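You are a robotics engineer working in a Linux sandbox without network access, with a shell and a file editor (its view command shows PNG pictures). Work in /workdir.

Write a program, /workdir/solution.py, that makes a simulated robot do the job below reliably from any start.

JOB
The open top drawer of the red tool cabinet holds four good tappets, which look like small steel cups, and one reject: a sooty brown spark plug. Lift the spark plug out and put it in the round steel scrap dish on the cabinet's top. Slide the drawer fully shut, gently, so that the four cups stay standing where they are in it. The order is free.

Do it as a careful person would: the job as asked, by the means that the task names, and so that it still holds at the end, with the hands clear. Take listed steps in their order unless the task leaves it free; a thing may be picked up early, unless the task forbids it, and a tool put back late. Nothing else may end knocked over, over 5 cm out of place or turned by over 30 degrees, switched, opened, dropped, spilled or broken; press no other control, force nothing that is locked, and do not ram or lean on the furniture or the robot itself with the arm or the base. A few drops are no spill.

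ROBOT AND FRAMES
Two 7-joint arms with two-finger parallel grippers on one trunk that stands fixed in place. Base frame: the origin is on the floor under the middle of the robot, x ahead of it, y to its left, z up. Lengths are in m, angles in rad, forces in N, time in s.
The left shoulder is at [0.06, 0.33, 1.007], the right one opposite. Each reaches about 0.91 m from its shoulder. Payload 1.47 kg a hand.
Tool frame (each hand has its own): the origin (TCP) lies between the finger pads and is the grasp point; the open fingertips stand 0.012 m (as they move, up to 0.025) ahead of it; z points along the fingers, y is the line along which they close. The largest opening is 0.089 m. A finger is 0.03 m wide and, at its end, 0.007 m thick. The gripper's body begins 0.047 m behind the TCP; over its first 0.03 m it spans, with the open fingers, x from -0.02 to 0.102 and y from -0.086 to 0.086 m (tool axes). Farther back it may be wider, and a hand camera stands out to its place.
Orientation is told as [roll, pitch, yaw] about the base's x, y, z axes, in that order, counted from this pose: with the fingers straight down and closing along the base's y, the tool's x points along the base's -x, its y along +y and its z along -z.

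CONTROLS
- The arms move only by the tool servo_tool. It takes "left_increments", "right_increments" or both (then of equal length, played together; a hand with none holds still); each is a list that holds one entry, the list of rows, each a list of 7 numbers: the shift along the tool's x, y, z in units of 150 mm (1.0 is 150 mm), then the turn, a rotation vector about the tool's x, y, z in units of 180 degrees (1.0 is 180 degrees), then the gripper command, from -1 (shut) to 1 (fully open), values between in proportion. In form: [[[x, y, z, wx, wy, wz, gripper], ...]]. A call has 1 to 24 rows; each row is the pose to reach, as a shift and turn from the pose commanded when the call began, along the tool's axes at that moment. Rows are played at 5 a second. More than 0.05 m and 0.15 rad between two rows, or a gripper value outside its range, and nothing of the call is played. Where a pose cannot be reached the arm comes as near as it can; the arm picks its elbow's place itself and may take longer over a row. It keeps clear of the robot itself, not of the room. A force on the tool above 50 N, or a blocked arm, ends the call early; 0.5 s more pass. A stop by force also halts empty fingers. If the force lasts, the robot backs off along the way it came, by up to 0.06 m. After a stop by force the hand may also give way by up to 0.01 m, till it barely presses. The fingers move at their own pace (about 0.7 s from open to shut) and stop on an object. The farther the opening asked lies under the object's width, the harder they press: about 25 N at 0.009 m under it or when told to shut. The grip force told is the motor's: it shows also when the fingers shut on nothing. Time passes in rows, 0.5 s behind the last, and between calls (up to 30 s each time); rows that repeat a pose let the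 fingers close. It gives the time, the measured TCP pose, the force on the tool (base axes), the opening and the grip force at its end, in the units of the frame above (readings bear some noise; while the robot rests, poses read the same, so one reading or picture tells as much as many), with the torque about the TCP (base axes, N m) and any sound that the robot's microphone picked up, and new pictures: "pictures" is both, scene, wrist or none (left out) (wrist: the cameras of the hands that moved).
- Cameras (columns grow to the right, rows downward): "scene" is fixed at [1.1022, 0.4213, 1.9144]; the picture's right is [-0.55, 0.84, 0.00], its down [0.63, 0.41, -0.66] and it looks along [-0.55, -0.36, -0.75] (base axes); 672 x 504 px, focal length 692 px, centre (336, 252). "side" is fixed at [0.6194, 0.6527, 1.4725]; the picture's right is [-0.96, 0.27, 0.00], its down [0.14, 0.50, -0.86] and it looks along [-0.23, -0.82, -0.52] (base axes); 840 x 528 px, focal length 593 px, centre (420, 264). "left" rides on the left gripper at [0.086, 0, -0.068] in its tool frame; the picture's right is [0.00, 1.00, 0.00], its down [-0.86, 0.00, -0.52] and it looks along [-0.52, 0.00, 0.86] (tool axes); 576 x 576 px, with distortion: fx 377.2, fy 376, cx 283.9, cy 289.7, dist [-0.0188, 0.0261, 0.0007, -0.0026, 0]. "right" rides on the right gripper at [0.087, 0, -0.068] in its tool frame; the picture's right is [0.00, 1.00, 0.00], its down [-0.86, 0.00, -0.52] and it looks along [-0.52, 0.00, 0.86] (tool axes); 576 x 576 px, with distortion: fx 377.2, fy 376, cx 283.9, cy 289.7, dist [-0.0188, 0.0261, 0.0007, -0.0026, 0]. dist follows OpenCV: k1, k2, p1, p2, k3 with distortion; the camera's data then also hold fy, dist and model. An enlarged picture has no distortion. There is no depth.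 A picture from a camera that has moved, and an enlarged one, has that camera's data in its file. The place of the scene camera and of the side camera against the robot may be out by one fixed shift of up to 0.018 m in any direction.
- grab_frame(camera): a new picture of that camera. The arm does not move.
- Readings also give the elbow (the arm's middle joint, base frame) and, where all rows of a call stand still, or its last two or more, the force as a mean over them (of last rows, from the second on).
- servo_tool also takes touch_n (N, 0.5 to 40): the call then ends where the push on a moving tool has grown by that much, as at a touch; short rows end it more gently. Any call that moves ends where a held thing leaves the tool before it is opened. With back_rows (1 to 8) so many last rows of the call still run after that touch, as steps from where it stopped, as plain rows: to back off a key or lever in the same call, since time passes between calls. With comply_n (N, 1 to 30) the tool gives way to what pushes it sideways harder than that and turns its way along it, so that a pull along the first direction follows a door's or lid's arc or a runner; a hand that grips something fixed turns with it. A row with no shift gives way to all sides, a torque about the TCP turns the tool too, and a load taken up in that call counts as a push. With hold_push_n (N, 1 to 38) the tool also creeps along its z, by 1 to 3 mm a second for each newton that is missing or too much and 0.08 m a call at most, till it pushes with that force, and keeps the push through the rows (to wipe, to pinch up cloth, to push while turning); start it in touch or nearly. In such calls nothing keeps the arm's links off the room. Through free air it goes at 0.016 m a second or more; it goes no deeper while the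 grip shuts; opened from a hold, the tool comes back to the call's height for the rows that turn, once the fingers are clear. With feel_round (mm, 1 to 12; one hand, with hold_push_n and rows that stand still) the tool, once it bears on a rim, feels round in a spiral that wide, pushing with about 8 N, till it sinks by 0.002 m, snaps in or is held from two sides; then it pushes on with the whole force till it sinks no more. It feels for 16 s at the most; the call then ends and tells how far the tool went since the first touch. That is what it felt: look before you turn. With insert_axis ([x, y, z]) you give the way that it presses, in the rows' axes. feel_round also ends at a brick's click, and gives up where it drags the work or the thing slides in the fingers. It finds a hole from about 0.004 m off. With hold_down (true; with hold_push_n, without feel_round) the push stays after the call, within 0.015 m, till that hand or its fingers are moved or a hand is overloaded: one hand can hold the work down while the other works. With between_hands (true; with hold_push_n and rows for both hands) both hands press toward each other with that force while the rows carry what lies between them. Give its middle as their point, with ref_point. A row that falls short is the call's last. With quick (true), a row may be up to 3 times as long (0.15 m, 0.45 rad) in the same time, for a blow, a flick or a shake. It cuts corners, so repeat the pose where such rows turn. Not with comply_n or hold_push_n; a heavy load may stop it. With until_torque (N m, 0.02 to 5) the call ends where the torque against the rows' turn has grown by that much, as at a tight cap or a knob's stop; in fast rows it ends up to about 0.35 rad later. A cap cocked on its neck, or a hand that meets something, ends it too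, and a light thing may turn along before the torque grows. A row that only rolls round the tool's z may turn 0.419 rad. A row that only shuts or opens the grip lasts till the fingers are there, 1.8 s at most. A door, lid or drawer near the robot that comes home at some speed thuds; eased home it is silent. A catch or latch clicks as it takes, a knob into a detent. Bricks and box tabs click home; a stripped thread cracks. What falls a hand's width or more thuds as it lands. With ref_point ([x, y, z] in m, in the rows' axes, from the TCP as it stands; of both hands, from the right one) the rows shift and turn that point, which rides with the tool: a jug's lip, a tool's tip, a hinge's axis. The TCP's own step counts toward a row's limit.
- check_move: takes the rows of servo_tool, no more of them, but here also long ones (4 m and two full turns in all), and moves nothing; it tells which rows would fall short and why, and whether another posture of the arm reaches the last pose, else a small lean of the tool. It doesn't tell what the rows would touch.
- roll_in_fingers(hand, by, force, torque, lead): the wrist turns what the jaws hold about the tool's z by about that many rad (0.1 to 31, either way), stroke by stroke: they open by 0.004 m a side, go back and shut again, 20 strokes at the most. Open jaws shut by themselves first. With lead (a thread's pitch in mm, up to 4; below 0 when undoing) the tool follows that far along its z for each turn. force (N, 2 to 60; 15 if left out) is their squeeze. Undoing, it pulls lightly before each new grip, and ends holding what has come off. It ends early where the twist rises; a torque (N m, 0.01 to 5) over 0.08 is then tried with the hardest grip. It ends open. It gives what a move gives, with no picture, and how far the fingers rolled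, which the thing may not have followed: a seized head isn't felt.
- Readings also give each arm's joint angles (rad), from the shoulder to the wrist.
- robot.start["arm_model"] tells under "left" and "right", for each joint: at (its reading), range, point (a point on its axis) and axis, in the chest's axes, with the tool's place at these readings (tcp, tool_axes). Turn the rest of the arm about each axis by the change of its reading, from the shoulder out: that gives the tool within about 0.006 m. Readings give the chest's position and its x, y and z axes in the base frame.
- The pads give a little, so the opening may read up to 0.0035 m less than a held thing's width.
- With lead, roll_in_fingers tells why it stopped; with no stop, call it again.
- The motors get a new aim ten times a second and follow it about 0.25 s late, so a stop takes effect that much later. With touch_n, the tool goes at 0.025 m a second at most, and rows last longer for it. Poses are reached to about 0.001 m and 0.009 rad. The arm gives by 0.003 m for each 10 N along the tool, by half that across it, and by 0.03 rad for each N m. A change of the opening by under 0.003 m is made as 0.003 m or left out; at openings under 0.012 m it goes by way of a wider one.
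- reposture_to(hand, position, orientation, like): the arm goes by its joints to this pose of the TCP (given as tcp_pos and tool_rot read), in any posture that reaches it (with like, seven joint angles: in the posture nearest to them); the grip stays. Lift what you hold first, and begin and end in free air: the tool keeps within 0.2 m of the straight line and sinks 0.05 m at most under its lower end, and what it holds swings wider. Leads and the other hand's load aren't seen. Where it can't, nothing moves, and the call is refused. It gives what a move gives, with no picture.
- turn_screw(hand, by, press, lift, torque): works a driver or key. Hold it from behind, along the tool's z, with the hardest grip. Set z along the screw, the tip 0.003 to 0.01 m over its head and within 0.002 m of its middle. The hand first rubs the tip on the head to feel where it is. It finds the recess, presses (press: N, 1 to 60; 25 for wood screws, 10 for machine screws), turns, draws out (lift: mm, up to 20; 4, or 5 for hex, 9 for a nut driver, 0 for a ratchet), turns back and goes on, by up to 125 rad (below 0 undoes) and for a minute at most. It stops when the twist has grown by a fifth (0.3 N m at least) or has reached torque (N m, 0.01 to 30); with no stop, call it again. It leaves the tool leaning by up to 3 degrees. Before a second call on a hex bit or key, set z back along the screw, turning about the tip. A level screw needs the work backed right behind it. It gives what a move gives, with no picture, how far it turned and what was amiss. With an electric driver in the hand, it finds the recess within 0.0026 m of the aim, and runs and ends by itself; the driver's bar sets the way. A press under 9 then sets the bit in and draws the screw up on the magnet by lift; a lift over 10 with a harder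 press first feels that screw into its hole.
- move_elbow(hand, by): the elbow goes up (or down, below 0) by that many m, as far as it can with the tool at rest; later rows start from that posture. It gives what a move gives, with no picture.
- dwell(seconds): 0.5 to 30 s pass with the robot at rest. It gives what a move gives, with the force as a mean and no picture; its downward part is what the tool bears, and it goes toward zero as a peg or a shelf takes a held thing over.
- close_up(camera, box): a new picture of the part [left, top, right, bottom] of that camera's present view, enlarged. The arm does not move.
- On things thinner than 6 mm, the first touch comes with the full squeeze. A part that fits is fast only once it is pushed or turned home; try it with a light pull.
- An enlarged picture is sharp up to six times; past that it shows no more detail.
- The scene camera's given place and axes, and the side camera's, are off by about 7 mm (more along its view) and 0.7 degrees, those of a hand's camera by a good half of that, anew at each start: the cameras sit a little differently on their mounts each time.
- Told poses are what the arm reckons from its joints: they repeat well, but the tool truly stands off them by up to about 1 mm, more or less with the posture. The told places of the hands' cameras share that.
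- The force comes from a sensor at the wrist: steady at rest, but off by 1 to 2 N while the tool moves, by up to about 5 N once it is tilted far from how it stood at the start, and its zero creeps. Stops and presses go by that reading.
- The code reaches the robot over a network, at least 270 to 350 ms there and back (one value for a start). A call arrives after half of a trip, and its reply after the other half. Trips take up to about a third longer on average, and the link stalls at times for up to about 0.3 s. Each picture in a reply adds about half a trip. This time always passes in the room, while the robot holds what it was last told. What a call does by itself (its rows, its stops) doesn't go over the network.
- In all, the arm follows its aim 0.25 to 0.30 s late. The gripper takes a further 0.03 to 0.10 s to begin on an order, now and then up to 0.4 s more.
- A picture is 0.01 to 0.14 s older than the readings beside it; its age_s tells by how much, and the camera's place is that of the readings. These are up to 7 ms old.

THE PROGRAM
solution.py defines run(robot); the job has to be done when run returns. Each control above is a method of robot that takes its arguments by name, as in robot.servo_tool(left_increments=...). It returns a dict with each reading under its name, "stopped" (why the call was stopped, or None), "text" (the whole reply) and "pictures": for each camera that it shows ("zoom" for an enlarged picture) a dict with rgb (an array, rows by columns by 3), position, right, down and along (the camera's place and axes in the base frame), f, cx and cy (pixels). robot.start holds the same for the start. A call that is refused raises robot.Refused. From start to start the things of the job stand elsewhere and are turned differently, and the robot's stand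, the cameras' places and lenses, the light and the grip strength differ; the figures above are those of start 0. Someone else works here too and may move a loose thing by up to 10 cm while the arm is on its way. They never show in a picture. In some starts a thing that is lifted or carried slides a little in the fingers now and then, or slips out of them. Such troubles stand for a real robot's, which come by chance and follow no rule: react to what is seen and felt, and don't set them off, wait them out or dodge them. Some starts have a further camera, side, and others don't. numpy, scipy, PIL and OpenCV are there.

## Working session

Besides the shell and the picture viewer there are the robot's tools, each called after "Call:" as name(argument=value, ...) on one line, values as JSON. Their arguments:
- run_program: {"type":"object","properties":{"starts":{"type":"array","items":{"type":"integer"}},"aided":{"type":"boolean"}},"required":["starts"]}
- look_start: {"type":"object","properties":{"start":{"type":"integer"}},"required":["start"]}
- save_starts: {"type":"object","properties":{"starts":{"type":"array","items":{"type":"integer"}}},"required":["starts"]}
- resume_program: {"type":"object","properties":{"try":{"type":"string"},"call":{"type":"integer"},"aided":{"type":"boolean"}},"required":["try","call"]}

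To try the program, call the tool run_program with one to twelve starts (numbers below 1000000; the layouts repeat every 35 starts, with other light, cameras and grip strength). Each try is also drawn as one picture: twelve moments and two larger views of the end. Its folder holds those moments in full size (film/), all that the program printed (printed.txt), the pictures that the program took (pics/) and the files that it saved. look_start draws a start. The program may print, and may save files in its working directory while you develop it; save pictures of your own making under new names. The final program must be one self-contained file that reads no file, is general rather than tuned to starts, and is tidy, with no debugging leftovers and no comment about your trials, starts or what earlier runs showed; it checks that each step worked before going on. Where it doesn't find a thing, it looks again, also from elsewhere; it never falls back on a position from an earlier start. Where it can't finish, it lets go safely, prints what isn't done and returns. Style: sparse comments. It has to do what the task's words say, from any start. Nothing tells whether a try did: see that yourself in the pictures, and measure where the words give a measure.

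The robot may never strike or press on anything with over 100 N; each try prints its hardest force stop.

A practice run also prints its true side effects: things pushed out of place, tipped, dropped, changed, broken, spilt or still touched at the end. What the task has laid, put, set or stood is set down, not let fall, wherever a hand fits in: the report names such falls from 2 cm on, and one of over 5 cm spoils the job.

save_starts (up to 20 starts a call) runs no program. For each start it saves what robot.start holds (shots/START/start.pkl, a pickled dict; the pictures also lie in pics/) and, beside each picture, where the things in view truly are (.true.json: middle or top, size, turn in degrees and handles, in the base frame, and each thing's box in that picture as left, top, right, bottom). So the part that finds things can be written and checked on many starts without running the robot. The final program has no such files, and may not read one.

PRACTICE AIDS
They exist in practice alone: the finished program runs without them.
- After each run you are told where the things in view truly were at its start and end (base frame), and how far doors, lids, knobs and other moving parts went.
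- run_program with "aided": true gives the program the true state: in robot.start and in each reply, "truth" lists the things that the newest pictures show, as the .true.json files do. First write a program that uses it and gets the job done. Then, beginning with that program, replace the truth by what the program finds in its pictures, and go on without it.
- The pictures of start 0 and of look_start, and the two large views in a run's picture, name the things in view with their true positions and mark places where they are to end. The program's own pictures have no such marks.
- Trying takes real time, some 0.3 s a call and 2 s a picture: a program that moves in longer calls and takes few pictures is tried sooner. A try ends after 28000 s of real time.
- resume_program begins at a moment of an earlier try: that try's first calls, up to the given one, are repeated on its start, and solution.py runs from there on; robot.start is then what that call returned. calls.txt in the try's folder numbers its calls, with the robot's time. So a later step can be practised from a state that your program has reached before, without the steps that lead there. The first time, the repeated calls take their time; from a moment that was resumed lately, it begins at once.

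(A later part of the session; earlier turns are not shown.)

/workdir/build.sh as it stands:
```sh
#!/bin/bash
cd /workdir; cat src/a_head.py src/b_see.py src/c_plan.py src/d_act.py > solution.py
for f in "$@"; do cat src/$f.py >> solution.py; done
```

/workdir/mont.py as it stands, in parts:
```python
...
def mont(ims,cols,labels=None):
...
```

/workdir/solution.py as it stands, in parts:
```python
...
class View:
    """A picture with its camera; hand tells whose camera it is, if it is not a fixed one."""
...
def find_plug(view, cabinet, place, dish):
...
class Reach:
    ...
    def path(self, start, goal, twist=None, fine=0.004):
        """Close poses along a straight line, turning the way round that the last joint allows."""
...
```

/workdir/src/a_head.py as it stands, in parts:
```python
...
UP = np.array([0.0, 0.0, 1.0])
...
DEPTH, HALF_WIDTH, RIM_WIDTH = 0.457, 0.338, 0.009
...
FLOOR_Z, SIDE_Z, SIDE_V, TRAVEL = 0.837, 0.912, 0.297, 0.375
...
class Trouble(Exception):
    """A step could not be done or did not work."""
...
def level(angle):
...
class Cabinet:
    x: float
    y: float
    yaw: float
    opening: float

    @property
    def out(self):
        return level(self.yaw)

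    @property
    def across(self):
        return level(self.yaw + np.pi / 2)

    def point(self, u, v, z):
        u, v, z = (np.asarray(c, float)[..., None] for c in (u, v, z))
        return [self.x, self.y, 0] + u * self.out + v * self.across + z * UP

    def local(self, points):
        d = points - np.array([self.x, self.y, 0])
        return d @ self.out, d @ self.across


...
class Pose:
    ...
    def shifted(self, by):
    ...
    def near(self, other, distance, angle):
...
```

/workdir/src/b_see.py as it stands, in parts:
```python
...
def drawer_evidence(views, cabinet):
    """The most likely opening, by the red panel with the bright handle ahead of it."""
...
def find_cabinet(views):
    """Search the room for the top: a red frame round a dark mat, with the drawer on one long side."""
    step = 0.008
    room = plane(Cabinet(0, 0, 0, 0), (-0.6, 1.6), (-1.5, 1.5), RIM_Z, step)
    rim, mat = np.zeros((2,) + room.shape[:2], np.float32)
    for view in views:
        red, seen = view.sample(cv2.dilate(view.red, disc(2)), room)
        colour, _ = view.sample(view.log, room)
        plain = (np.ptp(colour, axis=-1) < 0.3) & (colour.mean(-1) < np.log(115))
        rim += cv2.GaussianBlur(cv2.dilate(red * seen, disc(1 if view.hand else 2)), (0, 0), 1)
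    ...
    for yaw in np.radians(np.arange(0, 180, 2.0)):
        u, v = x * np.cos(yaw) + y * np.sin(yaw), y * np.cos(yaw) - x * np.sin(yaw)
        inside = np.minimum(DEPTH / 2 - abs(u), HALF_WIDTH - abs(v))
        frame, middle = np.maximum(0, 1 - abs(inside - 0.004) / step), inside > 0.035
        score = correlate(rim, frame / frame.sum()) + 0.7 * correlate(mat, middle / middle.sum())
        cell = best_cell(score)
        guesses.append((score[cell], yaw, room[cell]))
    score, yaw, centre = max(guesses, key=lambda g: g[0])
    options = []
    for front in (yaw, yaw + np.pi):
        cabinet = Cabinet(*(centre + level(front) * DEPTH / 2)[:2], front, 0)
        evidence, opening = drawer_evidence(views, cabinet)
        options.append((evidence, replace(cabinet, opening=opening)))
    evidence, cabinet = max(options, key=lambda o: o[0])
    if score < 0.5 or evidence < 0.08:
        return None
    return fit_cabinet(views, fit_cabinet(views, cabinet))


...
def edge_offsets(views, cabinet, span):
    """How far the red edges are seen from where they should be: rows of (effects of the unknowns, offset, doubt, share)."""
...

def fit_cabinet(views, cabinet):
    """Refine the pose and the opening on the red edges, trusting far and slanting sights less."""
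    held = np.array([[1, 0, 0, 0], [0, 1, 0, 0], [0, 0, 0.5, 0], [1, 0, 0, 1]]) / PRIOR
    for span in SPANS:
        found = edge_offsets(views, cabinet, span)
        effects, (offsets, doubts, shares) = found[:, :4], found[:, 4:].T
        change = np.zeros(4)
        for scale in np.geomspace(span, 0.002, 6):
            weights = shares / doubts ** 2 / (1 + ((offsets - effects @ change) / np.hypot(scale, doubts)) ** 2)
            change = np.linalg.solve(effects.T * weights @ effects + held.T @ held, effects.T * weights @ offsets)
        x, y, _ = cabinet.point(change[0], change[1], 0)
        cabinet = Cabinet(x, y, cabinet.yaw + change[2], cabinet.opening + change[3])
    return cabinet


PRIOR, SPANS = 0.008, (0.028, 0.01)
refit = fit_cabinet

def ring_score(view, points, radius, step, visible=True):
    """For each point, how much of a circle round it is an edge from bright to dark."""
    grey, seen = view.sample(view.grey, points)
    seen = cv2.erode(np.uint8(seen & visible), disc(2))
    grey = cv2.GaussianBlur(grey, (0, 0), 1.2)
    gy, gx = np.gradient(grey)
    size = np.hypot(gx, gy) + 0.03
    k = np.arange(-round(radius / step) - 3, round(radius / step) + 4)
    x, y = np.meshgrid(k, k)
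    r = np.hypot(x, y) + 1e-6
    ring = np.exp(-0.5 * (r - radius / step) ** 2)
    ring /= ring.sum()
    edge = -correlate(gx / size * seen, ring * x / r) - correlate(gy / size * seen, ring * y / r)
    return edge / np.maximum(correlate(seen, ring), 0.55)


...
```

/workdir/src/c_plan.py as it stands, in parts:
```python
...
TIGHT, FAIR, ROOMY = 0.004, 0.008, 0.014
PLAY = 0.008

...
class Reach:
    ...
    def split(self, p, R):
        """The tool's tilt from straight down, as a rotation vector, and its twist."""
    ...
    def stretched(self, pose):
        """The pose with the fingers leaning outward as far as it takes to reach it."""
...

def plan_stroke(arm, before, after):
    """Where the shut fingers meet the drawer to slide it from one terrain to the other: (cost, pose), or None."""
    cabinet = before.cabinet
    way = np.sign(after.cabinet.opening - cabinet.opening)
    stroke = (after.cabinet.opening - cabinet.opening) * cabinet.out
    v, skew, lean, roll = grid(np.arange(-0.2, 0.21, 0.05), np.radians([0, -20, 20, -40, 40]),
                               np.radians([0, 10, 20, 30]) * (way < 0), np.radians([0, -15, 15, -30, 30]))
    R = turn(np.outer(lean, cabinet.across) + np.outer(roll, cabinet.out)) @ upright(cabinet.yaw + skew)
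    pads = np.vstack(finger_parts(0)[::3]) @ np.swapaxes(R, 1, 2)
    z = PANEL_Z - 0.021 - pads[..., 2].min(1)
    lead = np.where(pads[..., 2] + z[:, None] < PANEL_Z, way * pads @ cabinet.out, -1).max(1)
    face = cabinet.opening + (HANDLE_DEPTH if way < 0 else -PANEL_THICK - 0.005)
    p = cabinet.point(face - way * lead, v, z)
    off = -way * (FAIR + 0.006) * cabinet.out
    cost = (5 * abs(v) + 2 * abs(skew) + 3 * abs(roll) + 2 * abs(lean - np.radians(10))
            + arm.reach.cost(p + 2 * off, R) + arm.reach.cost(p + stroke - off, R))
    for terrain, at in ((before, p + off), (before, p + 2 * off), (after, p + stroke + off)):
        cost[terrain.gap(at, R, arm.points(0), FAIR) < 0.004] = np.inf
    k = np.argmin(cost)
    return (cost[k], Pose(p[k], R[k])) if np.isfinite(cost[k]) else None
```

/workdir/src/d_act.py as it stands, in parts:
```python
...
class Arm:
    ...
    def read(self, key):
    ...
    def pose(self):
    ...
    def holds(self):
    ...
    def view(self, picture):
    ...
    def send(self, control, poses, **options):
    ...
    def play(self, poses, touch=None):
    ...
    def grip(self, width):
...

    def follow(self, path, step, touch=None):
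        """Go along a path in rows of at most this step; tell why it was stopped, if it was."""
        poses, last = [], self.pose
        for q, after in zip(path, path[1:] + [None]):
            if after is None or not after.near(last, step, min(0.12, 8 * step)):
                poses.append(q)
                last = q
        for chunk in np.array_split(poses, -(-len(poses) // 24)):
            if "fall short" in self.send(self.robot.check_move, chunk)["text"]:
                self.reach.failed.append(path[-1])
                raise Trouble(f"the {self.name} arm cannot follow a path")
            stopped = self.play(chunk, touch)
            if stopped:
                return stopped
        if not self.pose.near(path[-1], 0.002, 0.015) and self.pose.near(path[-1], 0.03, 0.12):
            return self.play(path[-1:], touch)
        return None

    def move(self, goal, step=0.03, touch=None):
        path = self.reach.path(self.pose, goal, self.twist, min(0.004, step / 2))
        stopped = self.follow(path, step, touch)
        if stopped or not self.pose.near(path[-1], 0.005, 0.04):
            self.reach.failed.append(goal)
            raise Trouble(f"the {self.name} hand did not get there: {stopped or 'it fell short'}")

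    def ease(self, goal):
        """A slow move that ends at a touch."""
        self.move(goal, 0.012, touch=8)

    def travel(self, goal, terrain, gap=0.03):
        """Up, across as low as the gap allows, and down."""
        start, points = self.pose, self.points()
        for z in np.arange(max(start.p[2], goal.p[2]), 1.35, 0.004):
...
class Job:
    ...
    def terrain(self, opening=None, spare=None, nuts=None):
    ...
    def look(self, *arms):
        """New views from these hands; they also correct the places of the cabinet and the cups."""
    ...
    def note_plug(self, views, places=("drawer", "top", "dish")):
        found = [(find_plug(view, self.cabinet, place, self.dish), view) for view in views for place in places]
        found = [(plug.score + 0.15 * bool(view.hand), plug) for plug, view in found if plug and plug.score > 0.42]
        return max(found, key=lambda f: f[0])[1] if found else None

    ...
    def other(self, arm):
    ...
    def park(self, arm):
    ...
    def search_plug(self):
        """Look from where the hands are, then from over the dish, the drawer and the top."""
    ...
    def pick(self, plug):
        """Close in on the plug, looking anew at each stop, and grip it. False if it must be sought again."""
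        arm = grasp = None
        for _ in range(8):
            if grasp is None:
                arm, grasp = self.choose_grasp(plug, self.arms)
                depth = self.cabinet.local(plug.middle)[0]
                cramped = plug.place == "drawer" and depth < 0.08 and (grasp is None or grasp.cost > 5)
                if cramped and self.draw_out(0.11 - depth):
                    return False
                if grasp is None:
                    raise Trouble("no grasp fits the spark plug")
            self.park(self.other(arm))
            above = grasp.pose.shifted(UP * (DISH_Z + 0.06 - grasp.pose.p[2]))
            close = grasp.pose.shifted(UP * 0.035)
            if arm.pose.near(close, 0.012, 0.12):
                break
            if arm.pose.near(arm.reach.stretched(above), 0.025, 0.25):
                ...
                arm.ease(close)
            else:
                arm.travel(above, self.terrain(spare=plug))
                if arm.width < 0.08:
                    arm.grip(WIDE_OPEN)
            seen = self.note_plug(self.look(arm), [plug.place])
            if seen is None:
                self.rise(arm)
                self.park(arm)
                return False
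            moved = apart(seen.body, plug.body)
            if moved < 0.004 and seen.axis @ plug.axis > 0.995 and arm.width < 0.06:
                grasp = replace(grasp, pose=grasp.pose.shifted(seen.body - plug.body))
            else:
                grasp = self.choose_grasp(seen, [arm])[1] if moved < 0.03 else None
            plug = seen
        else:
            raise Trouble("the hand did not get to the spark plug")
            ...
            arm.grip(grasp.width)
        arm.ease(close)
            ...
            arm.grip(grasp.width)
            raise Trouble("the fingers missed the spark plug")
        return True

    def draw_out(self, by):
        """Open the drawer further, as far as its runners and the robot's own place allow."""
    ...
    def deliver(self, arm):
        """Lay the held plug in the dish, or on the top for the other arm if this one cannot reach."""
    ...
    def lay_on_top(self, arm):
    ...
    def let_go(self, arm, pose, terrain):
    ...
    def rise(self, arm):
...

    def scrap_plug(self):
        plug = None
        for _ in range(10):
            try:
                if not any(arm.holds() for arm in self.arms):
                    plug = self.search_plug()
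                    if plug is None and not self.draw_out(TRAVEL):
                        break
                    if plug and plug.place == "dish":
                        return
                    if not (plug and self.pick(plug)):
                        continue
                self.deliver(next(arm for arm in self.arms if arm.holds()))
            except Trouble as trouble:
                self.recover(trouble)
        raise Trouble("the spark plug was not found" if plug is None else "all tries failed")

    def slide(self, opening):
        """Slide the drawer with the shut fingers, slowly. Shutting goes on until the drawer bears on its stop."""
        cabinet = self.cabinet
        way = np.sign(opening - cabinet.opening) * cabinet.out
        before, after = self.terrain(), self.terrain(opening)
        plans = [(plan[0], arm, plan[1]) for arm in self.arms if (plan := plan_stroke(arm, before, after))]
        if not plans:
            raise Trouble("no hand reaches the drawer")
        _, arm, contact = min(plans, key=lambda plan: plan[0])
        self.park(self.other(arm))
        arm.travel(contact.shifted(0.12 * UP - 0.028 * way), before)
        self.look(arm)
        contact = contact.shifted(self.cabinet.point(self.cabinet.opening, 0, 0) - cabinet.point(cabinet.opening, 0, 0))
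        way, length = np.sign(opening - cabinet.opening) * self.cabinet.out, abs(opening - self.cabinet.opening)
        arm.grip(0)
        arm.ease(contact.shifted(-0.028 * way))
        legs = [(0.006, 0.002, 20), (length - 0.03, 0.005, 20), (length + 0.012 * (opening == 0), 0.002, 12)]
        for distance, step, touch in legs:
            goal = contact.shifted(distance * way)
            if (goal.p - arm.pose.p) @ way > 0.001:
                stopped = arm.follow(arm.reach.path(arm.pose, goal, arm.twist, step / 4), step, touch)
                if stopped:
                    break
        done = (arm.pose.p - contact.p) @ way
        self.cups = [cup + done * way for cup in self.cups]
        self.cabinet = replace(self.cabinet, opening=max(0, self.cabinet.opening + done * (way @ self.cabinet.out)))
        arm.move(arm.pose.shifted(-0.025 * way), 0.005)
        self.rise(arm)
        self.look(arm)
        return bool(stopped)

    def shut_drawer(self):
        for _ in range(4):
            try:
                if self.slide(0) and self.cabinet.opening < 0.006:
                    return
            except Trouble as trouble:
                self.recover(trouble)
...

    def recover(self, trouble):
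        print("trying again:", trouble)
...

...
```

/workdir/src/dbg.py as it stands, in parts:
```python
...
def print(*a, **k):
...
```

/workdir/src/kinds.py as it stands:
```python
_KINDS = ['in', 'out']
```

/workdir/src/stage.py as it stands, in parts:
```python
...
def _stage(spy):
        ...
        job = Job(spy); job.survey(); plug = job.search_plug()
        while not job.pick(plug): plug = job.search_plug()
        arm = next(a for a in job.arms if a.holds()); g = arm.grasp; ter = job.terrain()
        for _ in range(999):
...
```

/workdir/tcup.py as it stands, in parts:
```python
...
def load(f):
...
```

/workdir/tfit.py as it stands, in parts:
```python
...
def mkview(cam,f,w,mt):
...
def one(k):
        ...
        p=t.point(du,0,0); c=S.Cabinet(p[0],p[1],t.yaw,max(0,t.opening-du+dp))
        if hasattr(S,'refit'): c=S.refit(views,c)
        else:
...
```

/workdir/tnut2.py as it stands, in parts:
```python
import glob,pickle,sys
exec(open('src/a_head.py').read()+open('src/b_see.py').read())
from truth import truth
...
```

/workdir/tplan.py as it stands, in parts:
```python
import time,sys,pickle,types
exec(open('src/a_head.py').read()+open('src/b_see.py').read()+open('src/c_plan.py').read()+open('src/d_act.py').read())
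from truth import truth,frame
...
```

```bash
cd /workdir && python - <<'EOF'
s=open('src/b_see.py').read()
s=s.replace('''        change = np.zeros(4)
        for scale in np.geomspace(span, 0.002, 6):
            weights = shares / doubts ** 2 / (1 + ((offsets - effects @ change) / np.hypot(scale, doubts)) ** 2)
''','''        change = np.zeros(4)
        for _ in range(5):
            weights = shares / doubts ** 2 / (1 + ((offsets - effects @ change) / (SC * span + doubts)) ** 2)
''').replace('PRIOR, SPANS = 0.008, (0.028, 0.01)','''import os
PRIOR, SPANS, SC = eval(os.environ.get('P', '0.008, (0.028, 0.01), .3'))''')
open('src/b_see.py','w').write(s)
EOF
./build.sh; for P in "0.008,(0.028,0.01),.3" "0.008,(0.028,0.014),.4" "0.011,(0.028,0.012),.3" "0.008,(0.03,0.018,.009),.3" ; do echo $P; P=$P python tfit.py; done
```

```text
0.008,(0.028,0.01),.3
STAGED         n  7 rms0 [2.3 3.7 3.7 1.9] max0 [4.4 6.1 5.6 4.4] max u [20. 20. 10. 10.] max panel [ 6.  6. 20. 20.]
deliver        n 15 rms0 [2.7 1.2 2.5 1.6] max0 [5.9 3.  6.1 4.7] max u [20. 20. 10. 10.] max panel [10.3  6.  20.  23. ]
peer           n  3 rms0 [1.2 2.3 4.  0.4] max0 [2.  3.5 5.  0.7] max u [1.5 2.6 1.7 2.2] max panel [ 6.  6. 20. 20.]
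pick           n 32 rms0 [0.9 0.8 1.2 1.5] max0 [2.9 3.4 3.1 7.6] max u [20. 20. 10. 10.] max panel [ 9.4  6.  20.  20. ]
search_dish    n  1 rms0 [2.3 0.  0.1 4.1] max0 [2.3 0.  0.1 4.1] max u [2.8 1.8 2.5 1.9] max panel [ 6.9  2.5 17.1 14.1]
search_plug    n 51 rms0 [2.2 2.6 3.5 3. ] max0 [ 8.   6.7 13.2 14. ] max u [20. 20. 10. 10.] max panel [13.6 14.2 20.  20. ]
slide          n 39 rms0 [3.5 0.2 2.4 1.6] max0 [9.3 0.9 4.5 4.5] max u [20.  20.  14.9 10. ] max panel [4.5 4.6 4.7 4.3]
slide_shut     n 23 rms0 [2.4 0.  2.5 1.7] max0 [5.4 0.  3.9 2.8] max u [6.2 3.9 5.9 4.8] max panel [3.5 2.9 3.4 3.2]
opening when shut [[-3.1 -2.9 -1.6 -2.7 -2.7]
 [-2.8 -2.6 -1.2 -2.4 -2.7]
 [-1.3 -1.5  0.1 -1.1 -1.2]
 [-0.7 -0.9  0.9 -0.4 -0.6]
 [-0.1 -0.7  1.4 -0.3  0. ]]
0.008,(0.028,0.014),.4
STAGED         n  7 rms0 [2.3 3.7 3.7 1.9] max0 [4.5 6.  5.6 4.4] max u [20. 20. 10. 10.] max panel [ 6.  6. 20. 20.]
deliver        n 15 rms0 [2.7 1.5 2.7 1.8] max0 [5.9 3.2 6.1 4.9] max u [20. 20. 10. 10.] max panel [12.2  6.  20.  23. ]
peer           n  3 rms0 [1.2 2.3 4.  0.4] max0 [2.  3.5 5.  0.7] max u [1.5 2.5 1.8 2.2] max panel [ 6.  6. 20. 20.]
pick           n 32 rms0 [0.9 0.8 1.3 1.7] max0 [2.9 3.5 3.6 8.3] max u [20. 20. 10. 10.] max panel [ 9.3  7.1 20.  20. ]
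search_dish    n  1 rms0 [2.3 0.  0.3 4.2] max0 [2.3 0.  0.3 4.2] max u [2.8 2.  2.6 2. ] max panel [ 6.9  0.5 16.  13.8]
search_plug    n 51 rms0 [2.2 2.6 3.6 3.1] max0 [ 8.1  7.2 13.9 14. ] max u [20. 20. 10. 10.] max panel [13.6 14.3 20.  20. ]
slide          n 39 rms0 [3.7 0.2 2.5 1.6] max0 [9.8 0.9 4.7 4.5] max u [20. 20. 15. 10.] max panel [4.4 4.5 4.6 4.2]
slide_shut     n 23 rms0 [2.5 0.  2.5 1.7] max0 [5.4 0.  4.  2.8] max u [6.5 4.  5.8 4.8] max panel [3.2 2.9 3.2 3.1]
opening when shut [[-3.1 -3.3 -1.7 -2.7 -2.9]
 [-2.8 -3.1 -1.5 -2.6 -2.7]
 [-1.3 -1.5 -0.1 -1.1 -1.2]
 [-0.7 -0.9  0.7 -0.5 -0.4]
 [-0.  -0.6  1.3 -0.2  0.2]]
0.011,(0.028,0.012),.3
STAGED         n  7 rms0 [2.8 3.9 4.6 2. ] max0 [5.4 6.4 6.4 4.5] max u [20. 20. 10. 10.] max panel [ 6.  6. 20. 20.]
deliver        n 15 rms0 [2.9 1.3 3.4 2.6] max0 [5.9 2.9 7.3 7.9] max u [20. 20. 10. 10.] max panel [16.9  6.  20.  24. ]
peer           n  3 rms0 [1.2 2.4 4.2 0.4] max0 [2.  3.7 5.2 0.6] max u [1.7 2.2 1.9 2.1] max panel [ 6.  6. 20. 20.]
pick           n 32 rms0 [0.9 1.1 2.2 2. ] max0 [ 3.1  4.   7.1 10.2] max u [20. 20. 10. 10.] max panel [11.4  8.4 20.  20. ]
search_dish    n  1 rms0 [2.3 0.  0.  5.7] max0 [2.3 0.  0.  5.7] max u [2.5 2.3 2.5 2.1] max panel [ 7.3  3.4 13.4 11.5]
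search_plug    n 51 rms0 [2.4 2.8 4.4 3.2] max0 [ 8.9  7.7 16.7 14.4] max u [20. 20. 10. 10.] max panel [14.1 14.6 20.  20. ]
slide          n 39 rms0 [4.7 0.2 3.3 1.6] max0 [13.6  1.2  6.2  4.5] max u [20.  20.  16.4 10. ] max panel [4.5 4.5 4.6 4.5]
slide_shut     n 23 rms0 [2.5 0.  3.4 1.7] max0 [5.5 0.  5.4 2.8] max u [5.8 5.1 5.7 5.2] max panel [2.9 3.  2.9 3. ]
opening when shut [[-3.2 -3.1 -2.6 -3.  -2.9]
 [-2.8 -2.9 -2.4 -2.8 -2.8]
 [-1.3 -1.4 -0.8 -1.2 -1.3]
 [-0.8 -0.8 -0.2 -0.6 -0.6]
 [-0.2 -0.6  0.5 -0.1  0.1]]
0.008,(0.03,0.018,.009),.3
STAGED         n  7 rms0 [2.7 3.9 4.4 2. ] max0 [5.3 6.5 6.4 4.5] max u [20. 20. 10. 10.] max panel [ 6.  6. 20. 20.]
deliver        n 15 rms0 [2.9 1.2 3.1 1.9] max0 [6.  2.8 7.  5.8] max u [20. 20. 10. 10.] max panel [14.   6.  20.  23.9]
peer           n  3 rms0 [1.2 2.4 4.2 0.4] max0 [2.  3.6 5.2 0.6] max u [1.8 2.2 1.9 2.1] max panel [ 6.  6. 20. 20.]
pick           n 32 rms0 [0.9 1.1 1.7 1.8] max0 [3.  4.  4.3 9.3] max u [20. 20. 10. 10.] max panel [11.3  7.8 20.  20. ]
search_dish    n  1 rms0 [2.2 0.  0.3 5.4] max0 [2.2 0.  0.3 5.4] max u [2.4 2.2 2.4 2. ] max panel [ 7.2  2.5 15.6 12.2]
search_plug    n 51 rms0 [2.4 2.8 4.2 3.2] max0 [ 9.   7.4 16.7 14.4] max u [20. 20. 10. 10.] max panel [14.1 14.6 44.1 20. ]
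slide          n 39 rms0 [4.5 0.2 3.1 1.6] max0 [12.5  1.1  5.9  4.6] max u [20.  20.  16.2 10. ] max panel [4.6 4.6 4.6 4.5]
slide_shut     n 23 rms0 [2.5 0.  3.1 1.7] max0 [5.5 0.  5.  2.9] max u [5.7 5.2 5.6 5.3] max panel [3.  2.9 3.  2.9]
opening when shut [[-2.9 -2.8 -2.6 -2.8 -2.9]
 [-2.8 -2.7 -2.5 -2.7 -2.7]
 [-1.3 -1.4 -1.1 -1.3 -1.3]
 [-0.7 -0.6 -0.4 -0.6 -0.8]
 [-0.4 -0.5  0.1 -0.5 -0.1]]
```

```bash
cd /workdir && python - <<'EOF'
s=open('src/b_see.py').read()
a=s.index('def fit_cabinet'); b=s.index('def ring_score')
new='''def fit_cabinet(views, cabinet):
    """Refine the pose and the opening on the red edges, trusting far and slanting sights less."""
    prior = np.array([[1, 0, 0, 0], [0, 1, 0, 0], [0, 0, 0.5, 0], [1, 0, 0, 1]]) / 0.008
    for span in (0.028, 0.01):
        found = edge_offsets(views, cabinet, span)
        effects, (offsets, doubts, shares) = found[:, :4], found[:, 4:].T
        change = np.zeros(4)
        for _ in range(5):
            weights = shares / doubts ** 2 / (1 + ((offsets - effects @ change) / (0.3 * span + doubts)) ** 2)
            change = np.linalg.solve(effects.T * weights @ effects + prior.T @ prior, effects.T * weights @ offsets)
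        x, y, _ = cabinet.point(change[0], change[1], 0)
        cabinet = Cabinet(x, y, cabinet.yaw + change[2], cabinet.opening + change[3])
    return cabinet


'''
open('src/b_see.py','w').write(s[:a]+new+s[b:])
s=open('tfit.py').read().replace("hasattr(S,'refit'): c=S.refit(views,c)","1: c=S.fit_cabinet(views,c)")
open('tfit.py','w').write(s)
EOF
grep -v "frame\|servo" runs/010_start2/log.txt | cut -c1-260 | sed 's/cups .*\]\] ERR/ERR/'; ls runs/010_start2/pics | grep png | tr '\n' ' '
python - <<'EOF'
import cv2,glob
from mont import mont
fs=sorted(glob.glob('/workdir/runs/010_start2/pics/*.png'))
fs=[f for f in fs if 35<int(f.split('/')[-1][:3])][:9]
cv2.imwrite('/workdir/my/m.png',mont([cv2.resize(cv2.imread(f),None,fx=.7,fy=.7,interpolation=cv2.INTER_AREA) for f in fs],3,[f.split('/')[-1] for f in fs]))
EOF
```

```text
kind out
  dish True [ 0.3216 -0.7119  1.002 ] ERR [-0.0024  0.0041]
  cab 0.5508 -0.4382 1.5697 open 0.2179 ERR u -0.0002 v -0.0008 yaw -0.0010 open -0.0021 mount [[0.0004, 0.001, -0.0025], [-0.0003, -0.0057, 0.005]]
opening 0.36
> slide
  cab 0.5508 -0.4391 1.5745 open 0.2200 ERR u -0.0011 v -0.0008 yaw 0.0037 open -0.0000 mount [[0.0004, 0.001, -0.0025], [0.0, -0.0053, 0.0055]]
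  cab 0.5509 -0.4419 1.5759 open 0.3575 ERR u -0.0038 v -0.0008 yaw 0.0051 open 0.0034 mount [[0.0004, 0.001, -0.0025], [-0.0003, -0.006, 0.0055]]
> STAGED
  dish True [ 0.3267 -0.7151  1.002 ] ERR [0.0027 0.0009]
  cab 0.5512 -0.8892 4.7207 open 0.0477 cups [] ERR u 0.4511 v -0.0026 yaw -3.1333 open -0.3064 mount [[0.001, 0.0003, -0.003], [0.001, -0.0073, 0.004]]
> search_plug
  cab 0.5511 -0.8892 4.7205 open 0.0477 cups [] ERR u 0.4511 v -0.0025 yaw -3.1335 open -0.3064 mount [[0.001, 0.0003, -0.003], [0.001, -0.0073, 0.004]]
  dish True [ 0.3267 -0.715   1.002 ] ERR [0.0027 0.001 ]
  plug dish [ 0.3314 -0.7033  0.9865] hd 32.0 sc 0.49 ERR [-0.1186 -0.4583  0.1385] true yaw -180.0
> slide
trying again: no hand reaches the drawer
> slide
trying again: no hand reaches the drawer
> slide
trying again: no hand reaches the drawer
> slide
trying again: no hand reaches the drawer
not done: shutting the drawer (it stays about 0.048 m open)
000_left.png 000_right.png 000_scene.png 000_side.png 014_right.png 037_right.png 046_scene.png 047_right.png 048_left.png 049_side.png 050_left.png 051_right.png 052_scene.png 053_side.png 
```

View /workdir/my/m.png

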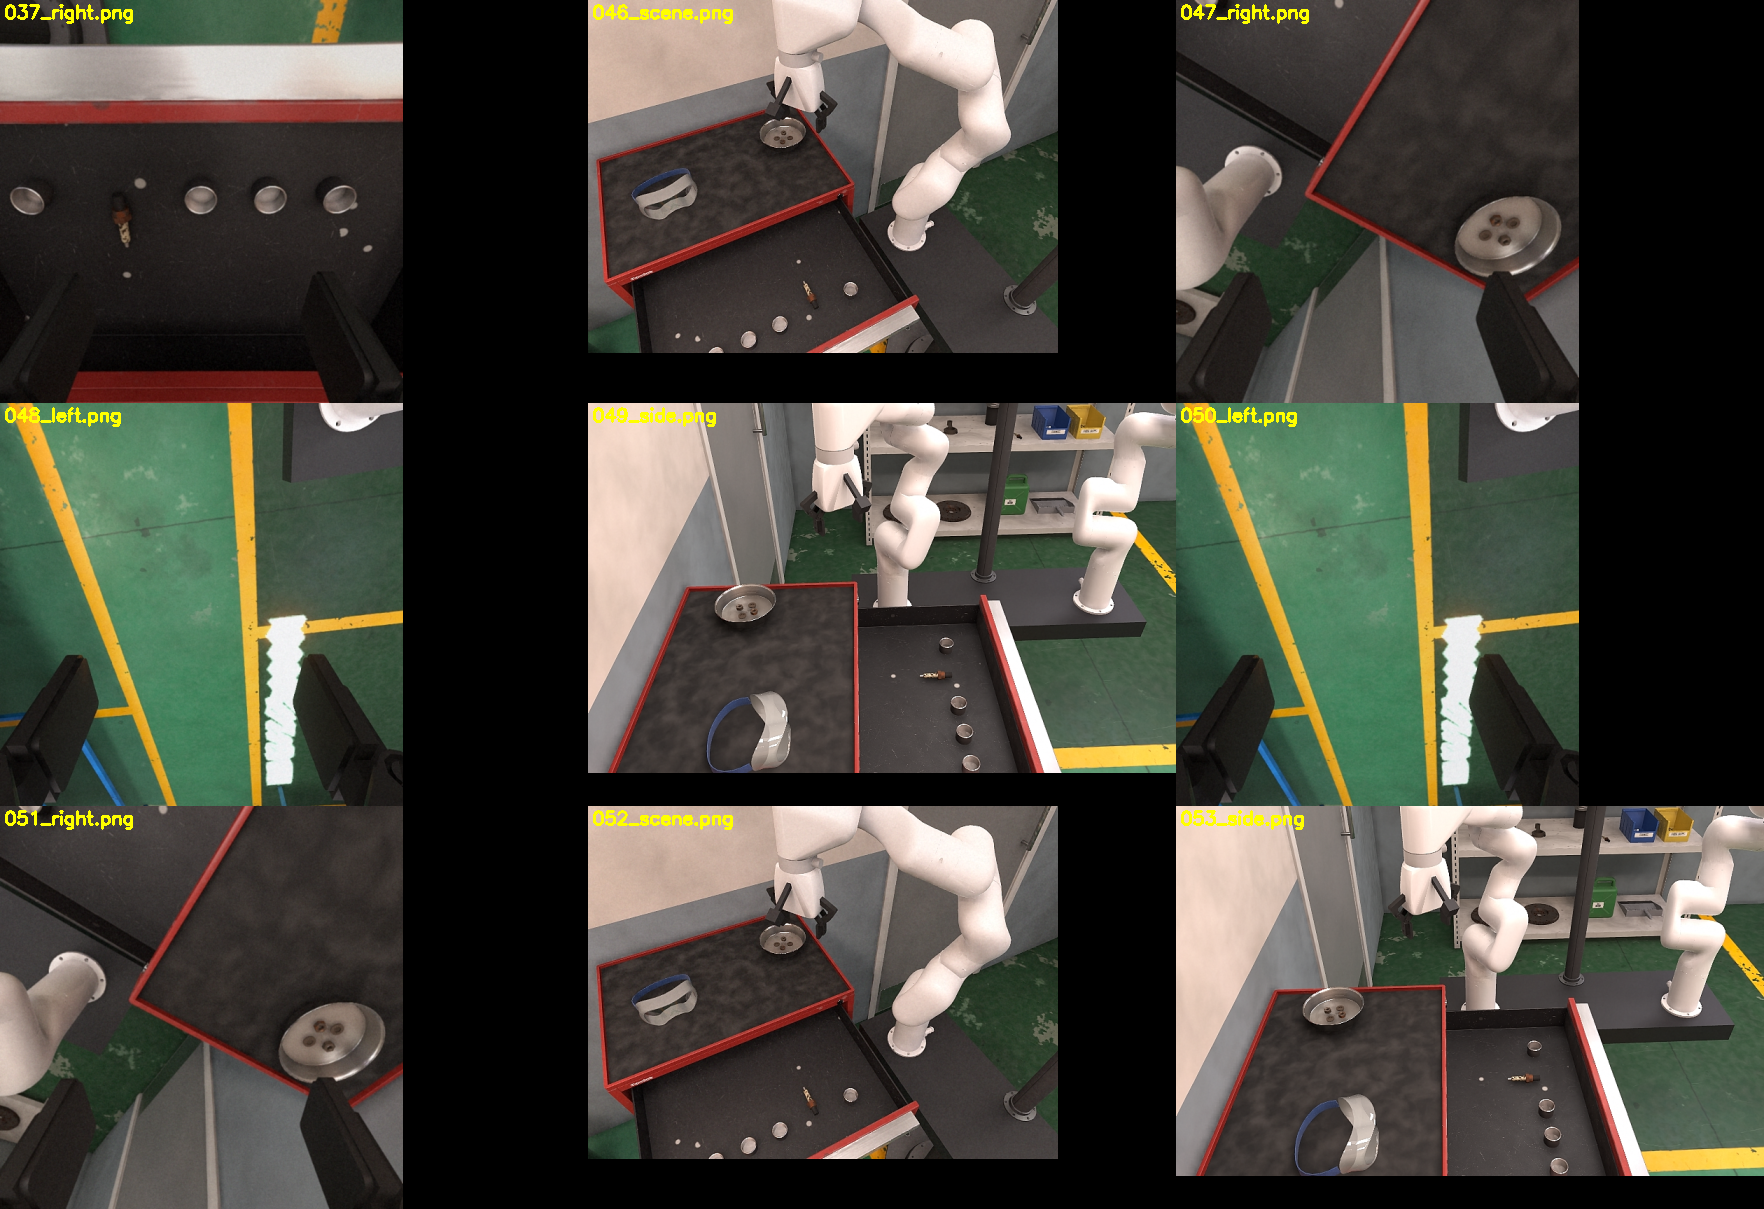

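```bash
cd /workdir && ./build.sh && cat > tindish.py <<'EOF'
import glob,re,json,pickle,os,numpy as np,cv2
from multiprocessing import Pool
import solution as S
from tfit import mkview
items=[]
for d in sorted(glob.glob('runs/0*_start*')):
    if not os.path.exists(d+'/log.txt'): continue
    L=open(d+'/log.txt').read().split('\n')
    pics=[p for p in sorted(glob.glob(d+'/pics/*.png')) if not os.path.basename(p).startswith('000')]
    fr=[l for l in L if l.startswith('   frame')]
    if len(fr)!=len(pics): continue
    ds=[l for l in L if l.startswith('  dish True')]; cs=[l for l in L if l.startswith('  cab')]
    if not ds: continue
    dish=np.array(list(map(float,re.search(r'\[(.*?)\]',ds[-1]).group(1).split())))
    m=re.match(r'  cab (\S+) (\S+) (\S+) open (\S+) .*mount (.*)',cs[0]); cab=tuple(map(float,m.groups()[:4])); mt=eval(m.group(5))
    k=0; w={'l':.0888,'r':.0888}; laid=False
    for p in glob.glob(d+'/pics/000*.png'): cam=p[:-4].split('_')[-1]; items.append((p,cam,.0888,mt[cam=='right'],cab,dish,False))
    for l in L:
        if l.startswith('> let_go'): laid=True
        if l.startswith('   servo'): w[l.split()[1]]=float(re.search(r' w([\d.]+)',l).group(1))
        if l.startswith('   frame'):
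            cam=l.split()[1]
            if w.get(cam[0],1)>.06: items.append((pics[k],cam,w.get(cam[0]),mt[cam=='right'],cab,dish,laid))
            k+=1
def one(it):
    p,cam,w,mt,cab,dish,laid=it
    if cam in('left','right'): v=mkview(cam,p,w,mt)
    else:
        j=json.load(open(p[:-4]+'.json')); j['rgb']=cv2.imread(p)[...,::-1]; v=S.View(j)
    r=S.find_plug(v,S.Cabinet(*cab),'dish',dish)
    return (r.score if r else 0), np.linalg.norm(v.position-dish)
if __name__=='__main__':
    cv2.setNumThreads(1)
    with Pool(2) as P: R=P.map(one,items)
    G={}
    for it,(s,dist) in zip(items,R):
        G.setdefault((it[6],it[1] if it[1][0]=='s' else 'near' if dist<.25 else 'far'),[]).append((round(float(s),2),it[0]))
    for k,g in sorted(G.items()):
        g.sort(); print(k,len(g),np.percentile([x[0] for x in g],[0,10,50,90,100]),g[:2] if k[0] else g[-3:])
EOF
python tindish.py
```

```text
(False, 'far') 187 [0.   0.   0.   0.1  0.26] [(0.23, 'runs/010_start32/pics/056_left.png'), (0.23, 'runs/010_start9/pics/000_right.png'), (0.26, 'runs/009_start32/pics/015_left.png')]
(False, 'near') 5 [0. 0. 0. 0. 0.] [(0.0, 'runs/010_start7/pics/057_right.png'), (0.0, 'runs/010_start7/pics/059_right.png'), (0.0, 'runs/010_start7/pics/115_right.png')]
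(False, 'scene') 70 [0.    0.    0.075 0.171 0.38 ] [(0.34, 'runs/009_start23/pics/003_scene.png'), (0.37, 'runs/009_start20/pics/003_scene.png'), (0.38, 'runs/009_start20/pics/000_scene.png')]
(False, 'side') 70 [0.   0.   0.   0.39 0.51] [(0.49, 'runs/010_start2/pics/053_side.png'), (0.51, 'runs/008_start39/pics/000_side.png'), (0.51, 'runs/008_start39/pics/004_side.png')]
(True, 'far') 89 [0.    0.    0.    0.324 0.77 ] [(0.0, 'runs/008_start39/pics/045_left.png'), (0.0, 'runs/008_start39/pics/064_left.png')]
(True, 'near') 27 [0.67  0.776 0.82  0.844 0.85 ] [(0.67, 'runs/010_start6/pics/087_left.png'), (0.75, 'runs/010_start0/pics/131_right.png')]
(True, 'scene') 27 [0.15  0.594 0.72  0.77  0.8  ] [(0.15, 'runs/009_start34/pics/051_scene.png'), (0.55, 'runs/010_start9/pics/107_scene.png')]
(True, 'side') 27 [0.    0.    0.67  0.774 0.8  ] [(0.0, 'runs/009_start13/pics/051_side.png'), (0.0, 'runs/009_start32/pics/052_side.png')]
```

```bash
cd /workdir && python - <<'EOF'
s=open('src/b_see.py').read()
old=s[s.index('    options = []\n    for front in (yaw'):s.index('    if score < 0.5 or evidence')]
s=s.replace(old,'''    front = yaw if centre @ level(yaw) < 0 else yaw + np.pi
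    cabinet = Cabinet(*(centre + level(front) * DEPTH / 2)[:2], front, 0)
    evidence, opening = drawer_evidence(views, cabinet)
''').replace('return fit_cabinet(views, fit_cabinet(views, cabinet))','return fit_cabinet(views, fit_cabinet(views, replace(cabinet, opening=opening)))')
s=s.replace('with the drawer on one long side."""','with the drawer on the side toward the robot."""')
open('src/b_see.py','w').write(s)

s=open('src/c_plan.py').read()
s=s.replace('def plan_stroke(arm, before, after):','def plan_stroke(arm, before, after, way):').replace('''    way = np.sign(after.cabinet.opening - cabinet.opening)
''','')
open('src/c_plan.py','w').write(s)

s=open('src/d_act.py').read()
s=s.replace('''        found = [(find_plug(view, self.cabinet, place, self.dish), view) for view in views for place in places]
''','''        found = [(find_plug(view, self.cabinet, place, self.dish), view) for view in views for place in places
                 if view.hand or place != "dish"]
''')
old=s[s.index('    def follow(self'):s.index('    def move(self')]
s=s.replace(old,'''    def follow(self, path, step, touch=None):
        """Go along a path in rows of at most this step; tell why it was stopped, if it was."""
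        poses, last = [], self.pose
        for q, after in zip(path, path[1:] + [None]):
            if after is None or not after.near(last, step, min(0.12, 8 * step)):
                poses.append(q)
                last = q
        for chunk in np.array_split(poses, -(-len(poses) // 24)):
            if "fall short" in self.send(self.robot.check_move, chunk)["text"]:
                self.reach.failed.append(path[-1])
                raise Trouble(f"the {self.name} arm cannot follow a path")
            stopped = self.play(chunk, touch)
            if stopped:
                return stopped
        if not self.pose.near(path[-1], 0.002, 0.015) and self.pose.near(path[-1], 0.03, 0.12):
            return self.play(path[-1:], touch)
        return None

    def push(self, way, stages, limit):
        """Push along a line, in stages of (end, step); tell whether a force above the limit ended it."""
        start, idle = self.pose, self.read("contact_force")
        for end, step in stages:
            while (left := end - (self.pose.p - start.p) @ way) > 2 * step:
                ends = end - left + step * np.arange(1, min(24, int(left / step)) + 1)
                rows = [self.reach.stretched(start.shifted(way * distance)) for distance in ends]
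                if self.play(rows, limit) or (idle - self.read("contact_force")) @ way > limit:
                    return True
                if not self.pose.near(rows[-1], 0.008, 0.1):
                    raise Trouble(f"the {self.name} hand fell short in a push")
        return False

''')
old=s[s.index('    def slide(self'):s.index('    def recover(self')]
s=s.replace(old,'''    def slide(self, opening):
        """Slide the drawer with the shut fingers, slowly. True if it came to bear on a stop."""
        sign = 1 if opening > max(self.cabinet.opening, 0) else -1
        before, after = self.terrain(), self.terrain(opening)
        plans = [(*plan, arm) for arm in self.arms if (plan := plan_stroke(arm, before, after, sign))]
        if not plans:
            raise Trouble("no hand reaches the drawer")
        _, contact, arm = min(plans, key=lambda plan: plan[0])
        self.park(self.other(arm))
        arm.travel(contact.shifted(0.12 * UP - RUN_UP * sign * self.cabinet.out), before)
        self.look(arm)
        way, length = sign * self.cabinet.out, RUN_UP + sign * (opening - self.cabinet.opening)
        start = contact.shifted(self.cabinet.front - before.cabinet.front - RUN_UP * way)
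        arm.grip(0)
        arm.ease(start)
        stages = [(RUN_UP + 0.01, 0.002), (length - 0.03, 0.005), (length + (0 if opening else 0.025), 0.002)]
        try:
            stopped = arm.push(way, stages, limit=12)
        finally:
            moved = max(0, (arm.pose.p - start.p) @ way - RUN_UP)
            self.cups = [cup + moved * way for cup in self.cups]
            self.cabinet = replace(self.cabinet, opening=max(0, self.cabinet.opening + sign * moved))
            arm.move(arm.pose.shifted(-0.025 * way), 0.005)
        self.rise(arm)
        self.look(arm)
        return stopped

    def shut_drawer(self):
        for _ in range(4):
            try:
                if self.slide(0) and self.cabinet.opening < 0.005:
                    return
            except Trouble as trouble:
                self.recover(trouble)
        raise Trouble(f"it seems to stay {self.cabinet.opening:.3f} m open")

''')
old=s[s.index('    def scrap_plug(self'):s.index('    def slide(self')]
s=s.replace(old,'''    def scrap_plug(self):
        laid = False
        for _ in range(10):
            try:
                if not any(arm.holds() for arm in self.arms):
                    plug = self.search_plug()
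                    if plug.place == "dish" if plug else laid:
                        return
                    if not (self.pick(plug) if plug else False):
                        if plug is None and not self.draw_out(TRAVEL):
                            break
                        continue
                laid = self.deliver(next(arm for arm in self.arms if arm.holds()))
            except Trouble as trouble:
                self.recover(trouble)
        raise Trouble("the spark plug was not found or could not be taken")

''')
open('src/d_act.py','w').write(s)

s=open('src/a_head.py').read()
s=s.replace('''    def point(self, u, v, z):''','''    @property
    def front(self):
        return self.point(self.opening, 0, 0)

    def point(self, u, v, z):''')
open('src/a_head.py','w').write(s)
s=open('src/c_plan.py').read()
s=s.replace('PLAY = 0.008','PLAY, RUN_UP = 0.008, 0.028')
open('src/c_plan.py','w').write(s)
EOF
grep -n "def deliver" -A22 src/d_act.py
```

```text
327:    def deliver(self, arm):
328-        """Lay the held plug in the dish, or on the top for the other arm if this one cannot reach."""
329-        for _ in range(5):
330-            terrain, dish = self.terrain(), self.dish
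331-            release = self.plan_in_dish(arm, terrain, arm.grasp)
332-            if release is None:
333-                return self.lay_on_top(arm)
334-            self.carry(arm, release[1].shifted(-0.03 * release[1].R[:, 0] + 0.034 * UP), terrain)
335-            view, = self.look(arm)
336-            if not self.note_dish([view]):
337-                self.search_dish(arm)
338-            elif apart(self.dish, dish) < 0.02:
339-                terrain = self.terrain(nuts=find_nuts(view, self.cabinet, self.dish))
340-                release = self.plan_in_dish(arm, terrain, arm.grasp, spread=0.024)
341-                if release:
342-                    return self.let_go(arm, release[1], terrain)
343-        raise Trouble("the hand did not get over the dish")
344-
345-    def lay_on_top(self, arm):
346-        terrain = self.terrain()
347-        release = self.plan_on_top(arm, terrain)
348-        if release is None:
349-            raise Trouble("there is no place to lay the spark plug")
```

```bash
cd /workdir && python - <<'EOF'
s=open('src/d_act.py').read()
old=s[s.index('    def scrap_plug(self'):s.index('    def slide(self')]
s=s.replace(old,'''    def scrap_plug(self):
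        """Seek, take and lay the plug until it is seen in the dish."""
        laid = False
        for _ in range(16):
            try:
                if holder := next((arm for arm in self.arms if arm.holds()), None):
                    laid = self.deliver(holder)
                elif plug := self.search_plug():
                    if plug.place == "dish":
                        return
                    laid = False
                    self.pick(plug)
                elif laid:
                    print("the spark plug was laid in the dish, but it cannot be made out there")
                    return
                elif not self.draw_out(TRAVEL):
                    break
            except Trouble as trouble:
                self.recover(trouble)
        raise Trouble("the spark plug was not found or could not be carried")

''')
s=s.replace('''        """Lay the held plug in the dish, or on the top for the other arm if this one cannot reach."""''','''        """Lay the held plug in the dish (True), or on the top for the other arm if this one cannot reach."""''')
s=s.replace('''                return self.lay_on_top(arm)
''','''                self.lay_on_top(arm)
                return False
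''').replace('''                    return self.let_go(arm, release[1], terrain)
''','''                    self.let_go(arm, release[1], terrain)
                    return True
''')
s=s.replace('''and grip it. False if it must be sought again."""''','''and grip it; give up if it must be sought again."""''')
s=s.replace('''                if cramped and self.draw_out(0.11 - depth):
                    return False''','''                if cramped and self.draw_out(0.11 - depth):
                    return''').replace('''                self.park(arm)
                return False''','''                self.park(arm)
                return''').replace('''            raise Trouble("the fingers missed the spark plug")
        return True
''','''            raise Trouble("the fingers missed the spark plug")
''')
open('src/d_act.py','w').write(s)
s=open('src/stage.py').read()
s=s.replace('''        while not job.pick(plug): plug = job.search_plug()
''','''        job.pick(plug)
''')
open('src/stage.py','w').write(s)
EOF
echo "_KINDS = ['in']" > src/kinds.py; ./build.sh dbg stage kinds; python -c "import solution"
```

```text
(no output)
```

Call:
run_program(starts=[0,7,32], aided=true)

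```text
start 0: the program ran to its end; ended at 254 s after 129 calls; force stops 0; side effects: none; picture: runs/011_start0/film.png
truly, at the start (base frame, m): sooty spark plug middle [0.587, 0.05, 0.848], turned -135.0 degrees; steel parts dish middle [0.675, -0.107, 0.981], turned -152.0 degrees; top tool cabinet drawer middle [0.633, 0.145, 0.863], slid to 0.22 (shut 0.0, open 0.375)
truly, at the end (base frame, m): sooty spark plug middle [0.674, -0.09, 0.987], turned -164.0 degrees; steel parts dish middle [0.675, -0.107, 0.981], turned -152.0 degrees; top tool cabinet drawer middle [0.789, -0.011, 0.863], slid to -0.0 (shut 0.0, open 0.375)
truly, parts that move: top tool cabinet drawer slides from 0 (shut) to 375 (open) mm: 220 at the start, -0 to 278.7 on the way, -0 at the end; second tool cabinet drawer slides from 0 (shut) to 375 (open) mm: 0 at the start, 0 to 0 on the way, 0 at the end
kind in
opening 0.17488174596176564
slide STAGED search_plug pick draw_out slide search_plug pick deliver let_go search_plug slide | grasps 3

start 7: the program ran to its end; ended at 283 s after 151 calls; force stops 0; side effects: none; picture: runs/011_start7/film.png
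truly, at the start (base frame, m): sooty spark plug middle [0.622, 0.014, 0.848], turned -135.0 degrees; steel parts dish middle [0.657, -0.213, 0.981], turned -33.0 degrees; top tool cabinet drawer middle [0.669, 0.109, 0.863], slid to 0.22 (shut 0.0, open 0.375); rusty nut middle [0.638, -0.202, 0.978], turned 47.0 degrees; rusty washer middle [0.647, -0.232, 0.975], turned 87.0 degrees; rusty washer middle [0.668, -0.194, 0.975], turned 7.0 degrees; rusty nut middle [0.675, -0.225, 0.978], turned -33.0 degrees
truly, at the end (base frame, m): sooty spark plug middle [0.665, -0.193, 0.986], turned 133.0 degrees; steel parts dish middle [0.657, -0.213, 0.981], turned -33.0 degrees; top tool cabinet drawer middle [0.824, -0.046, 0.863], slid to -0.0 (shut 0.0, open 0.375)
truly, parts that move: top tool cabinet drawer slides from 0 (shut) to 375 (open) mm: 220 at the start, -0 to 264.7 on the way, -0 at the end; second tool cabinet drawer slides from 0 (shut) to 375 (open) mm: 0 at the start, 0 to 0 on the way, 0 at the end; third tool cabinet drawer slides from 0 (shut) to 375 (open) mm: 0 at the start, 0 to 0 on the way, 0 at the end
kind in
opening 0.14309980566478706
slide STAGED search_dish peer search_plug pick draw_out slide search_plug pick deliver let_go search_plug slide | grasps 3

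start 32: the program ran to its end; ended at 235 s after 122 calls; force stops 0; side effects: none; picture: runs/011_start32/film.png
truly, at the start (base frame, m): sooty spark plug middle [0.657, 0.021, 0.848], turned -45.0 degrees; steel parts dish middle [0.814, 0.09, 0.981], turned -112.0 degrees; top tool cabinet drawer middle [0.562, 0.068, 0.863], slid to 0.22 (shut 0.0, open 0.375); bucket tappet middle [0.445, 0.176, 0.85], turned -45.0 degrees; safety goggles middle [0.663, 0.395, 0.997], turned -35.0 degrees; bucket tappet middle [0.501, 0.12, 0.85], turned -45.0 degrees
truly, at the end (base frame, m): sooty spark plug middle [0.798, 0.097, 0.987], turned -30.0 degrees; steel parts dish middle [0.814, 0.09, 0.981], turned -112.0 degrees; top tool cabinet drawer middle [0.718, 0.223, 0.863], slid to -0.0 (shut 0.0, open 0.375); safety goggles middle [0.663, 0.395, 0.997], turned -35.0 degrees
truly, parts that move: top tool cabinet drawer slides from 0 (shut) to 375 (open) mm: 220 at the start, -0 to 277.9 on the way, -0 at the end; second tool cabinet drawer slides from 0 (shut) to 375 (open) mm: 0 at the start, 0 to 0 on the way, 0 at the end; third tool cabinet drawer slides from 0 (shut) to 375 (open) mm: 0 at the start, 0 to 0 on the way, 0 at the end; fourth tool cabinet drawer slides from 0 (shut) to 375 (open) mm: 0 at the start, 0 to 0 on the way, 0 at the end
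kind in
opening 0.15109914867249508
slide STAGED search_plug peer pick draw_out slide search_plug pick deliver let_go search_plug slide | grasps 3
```

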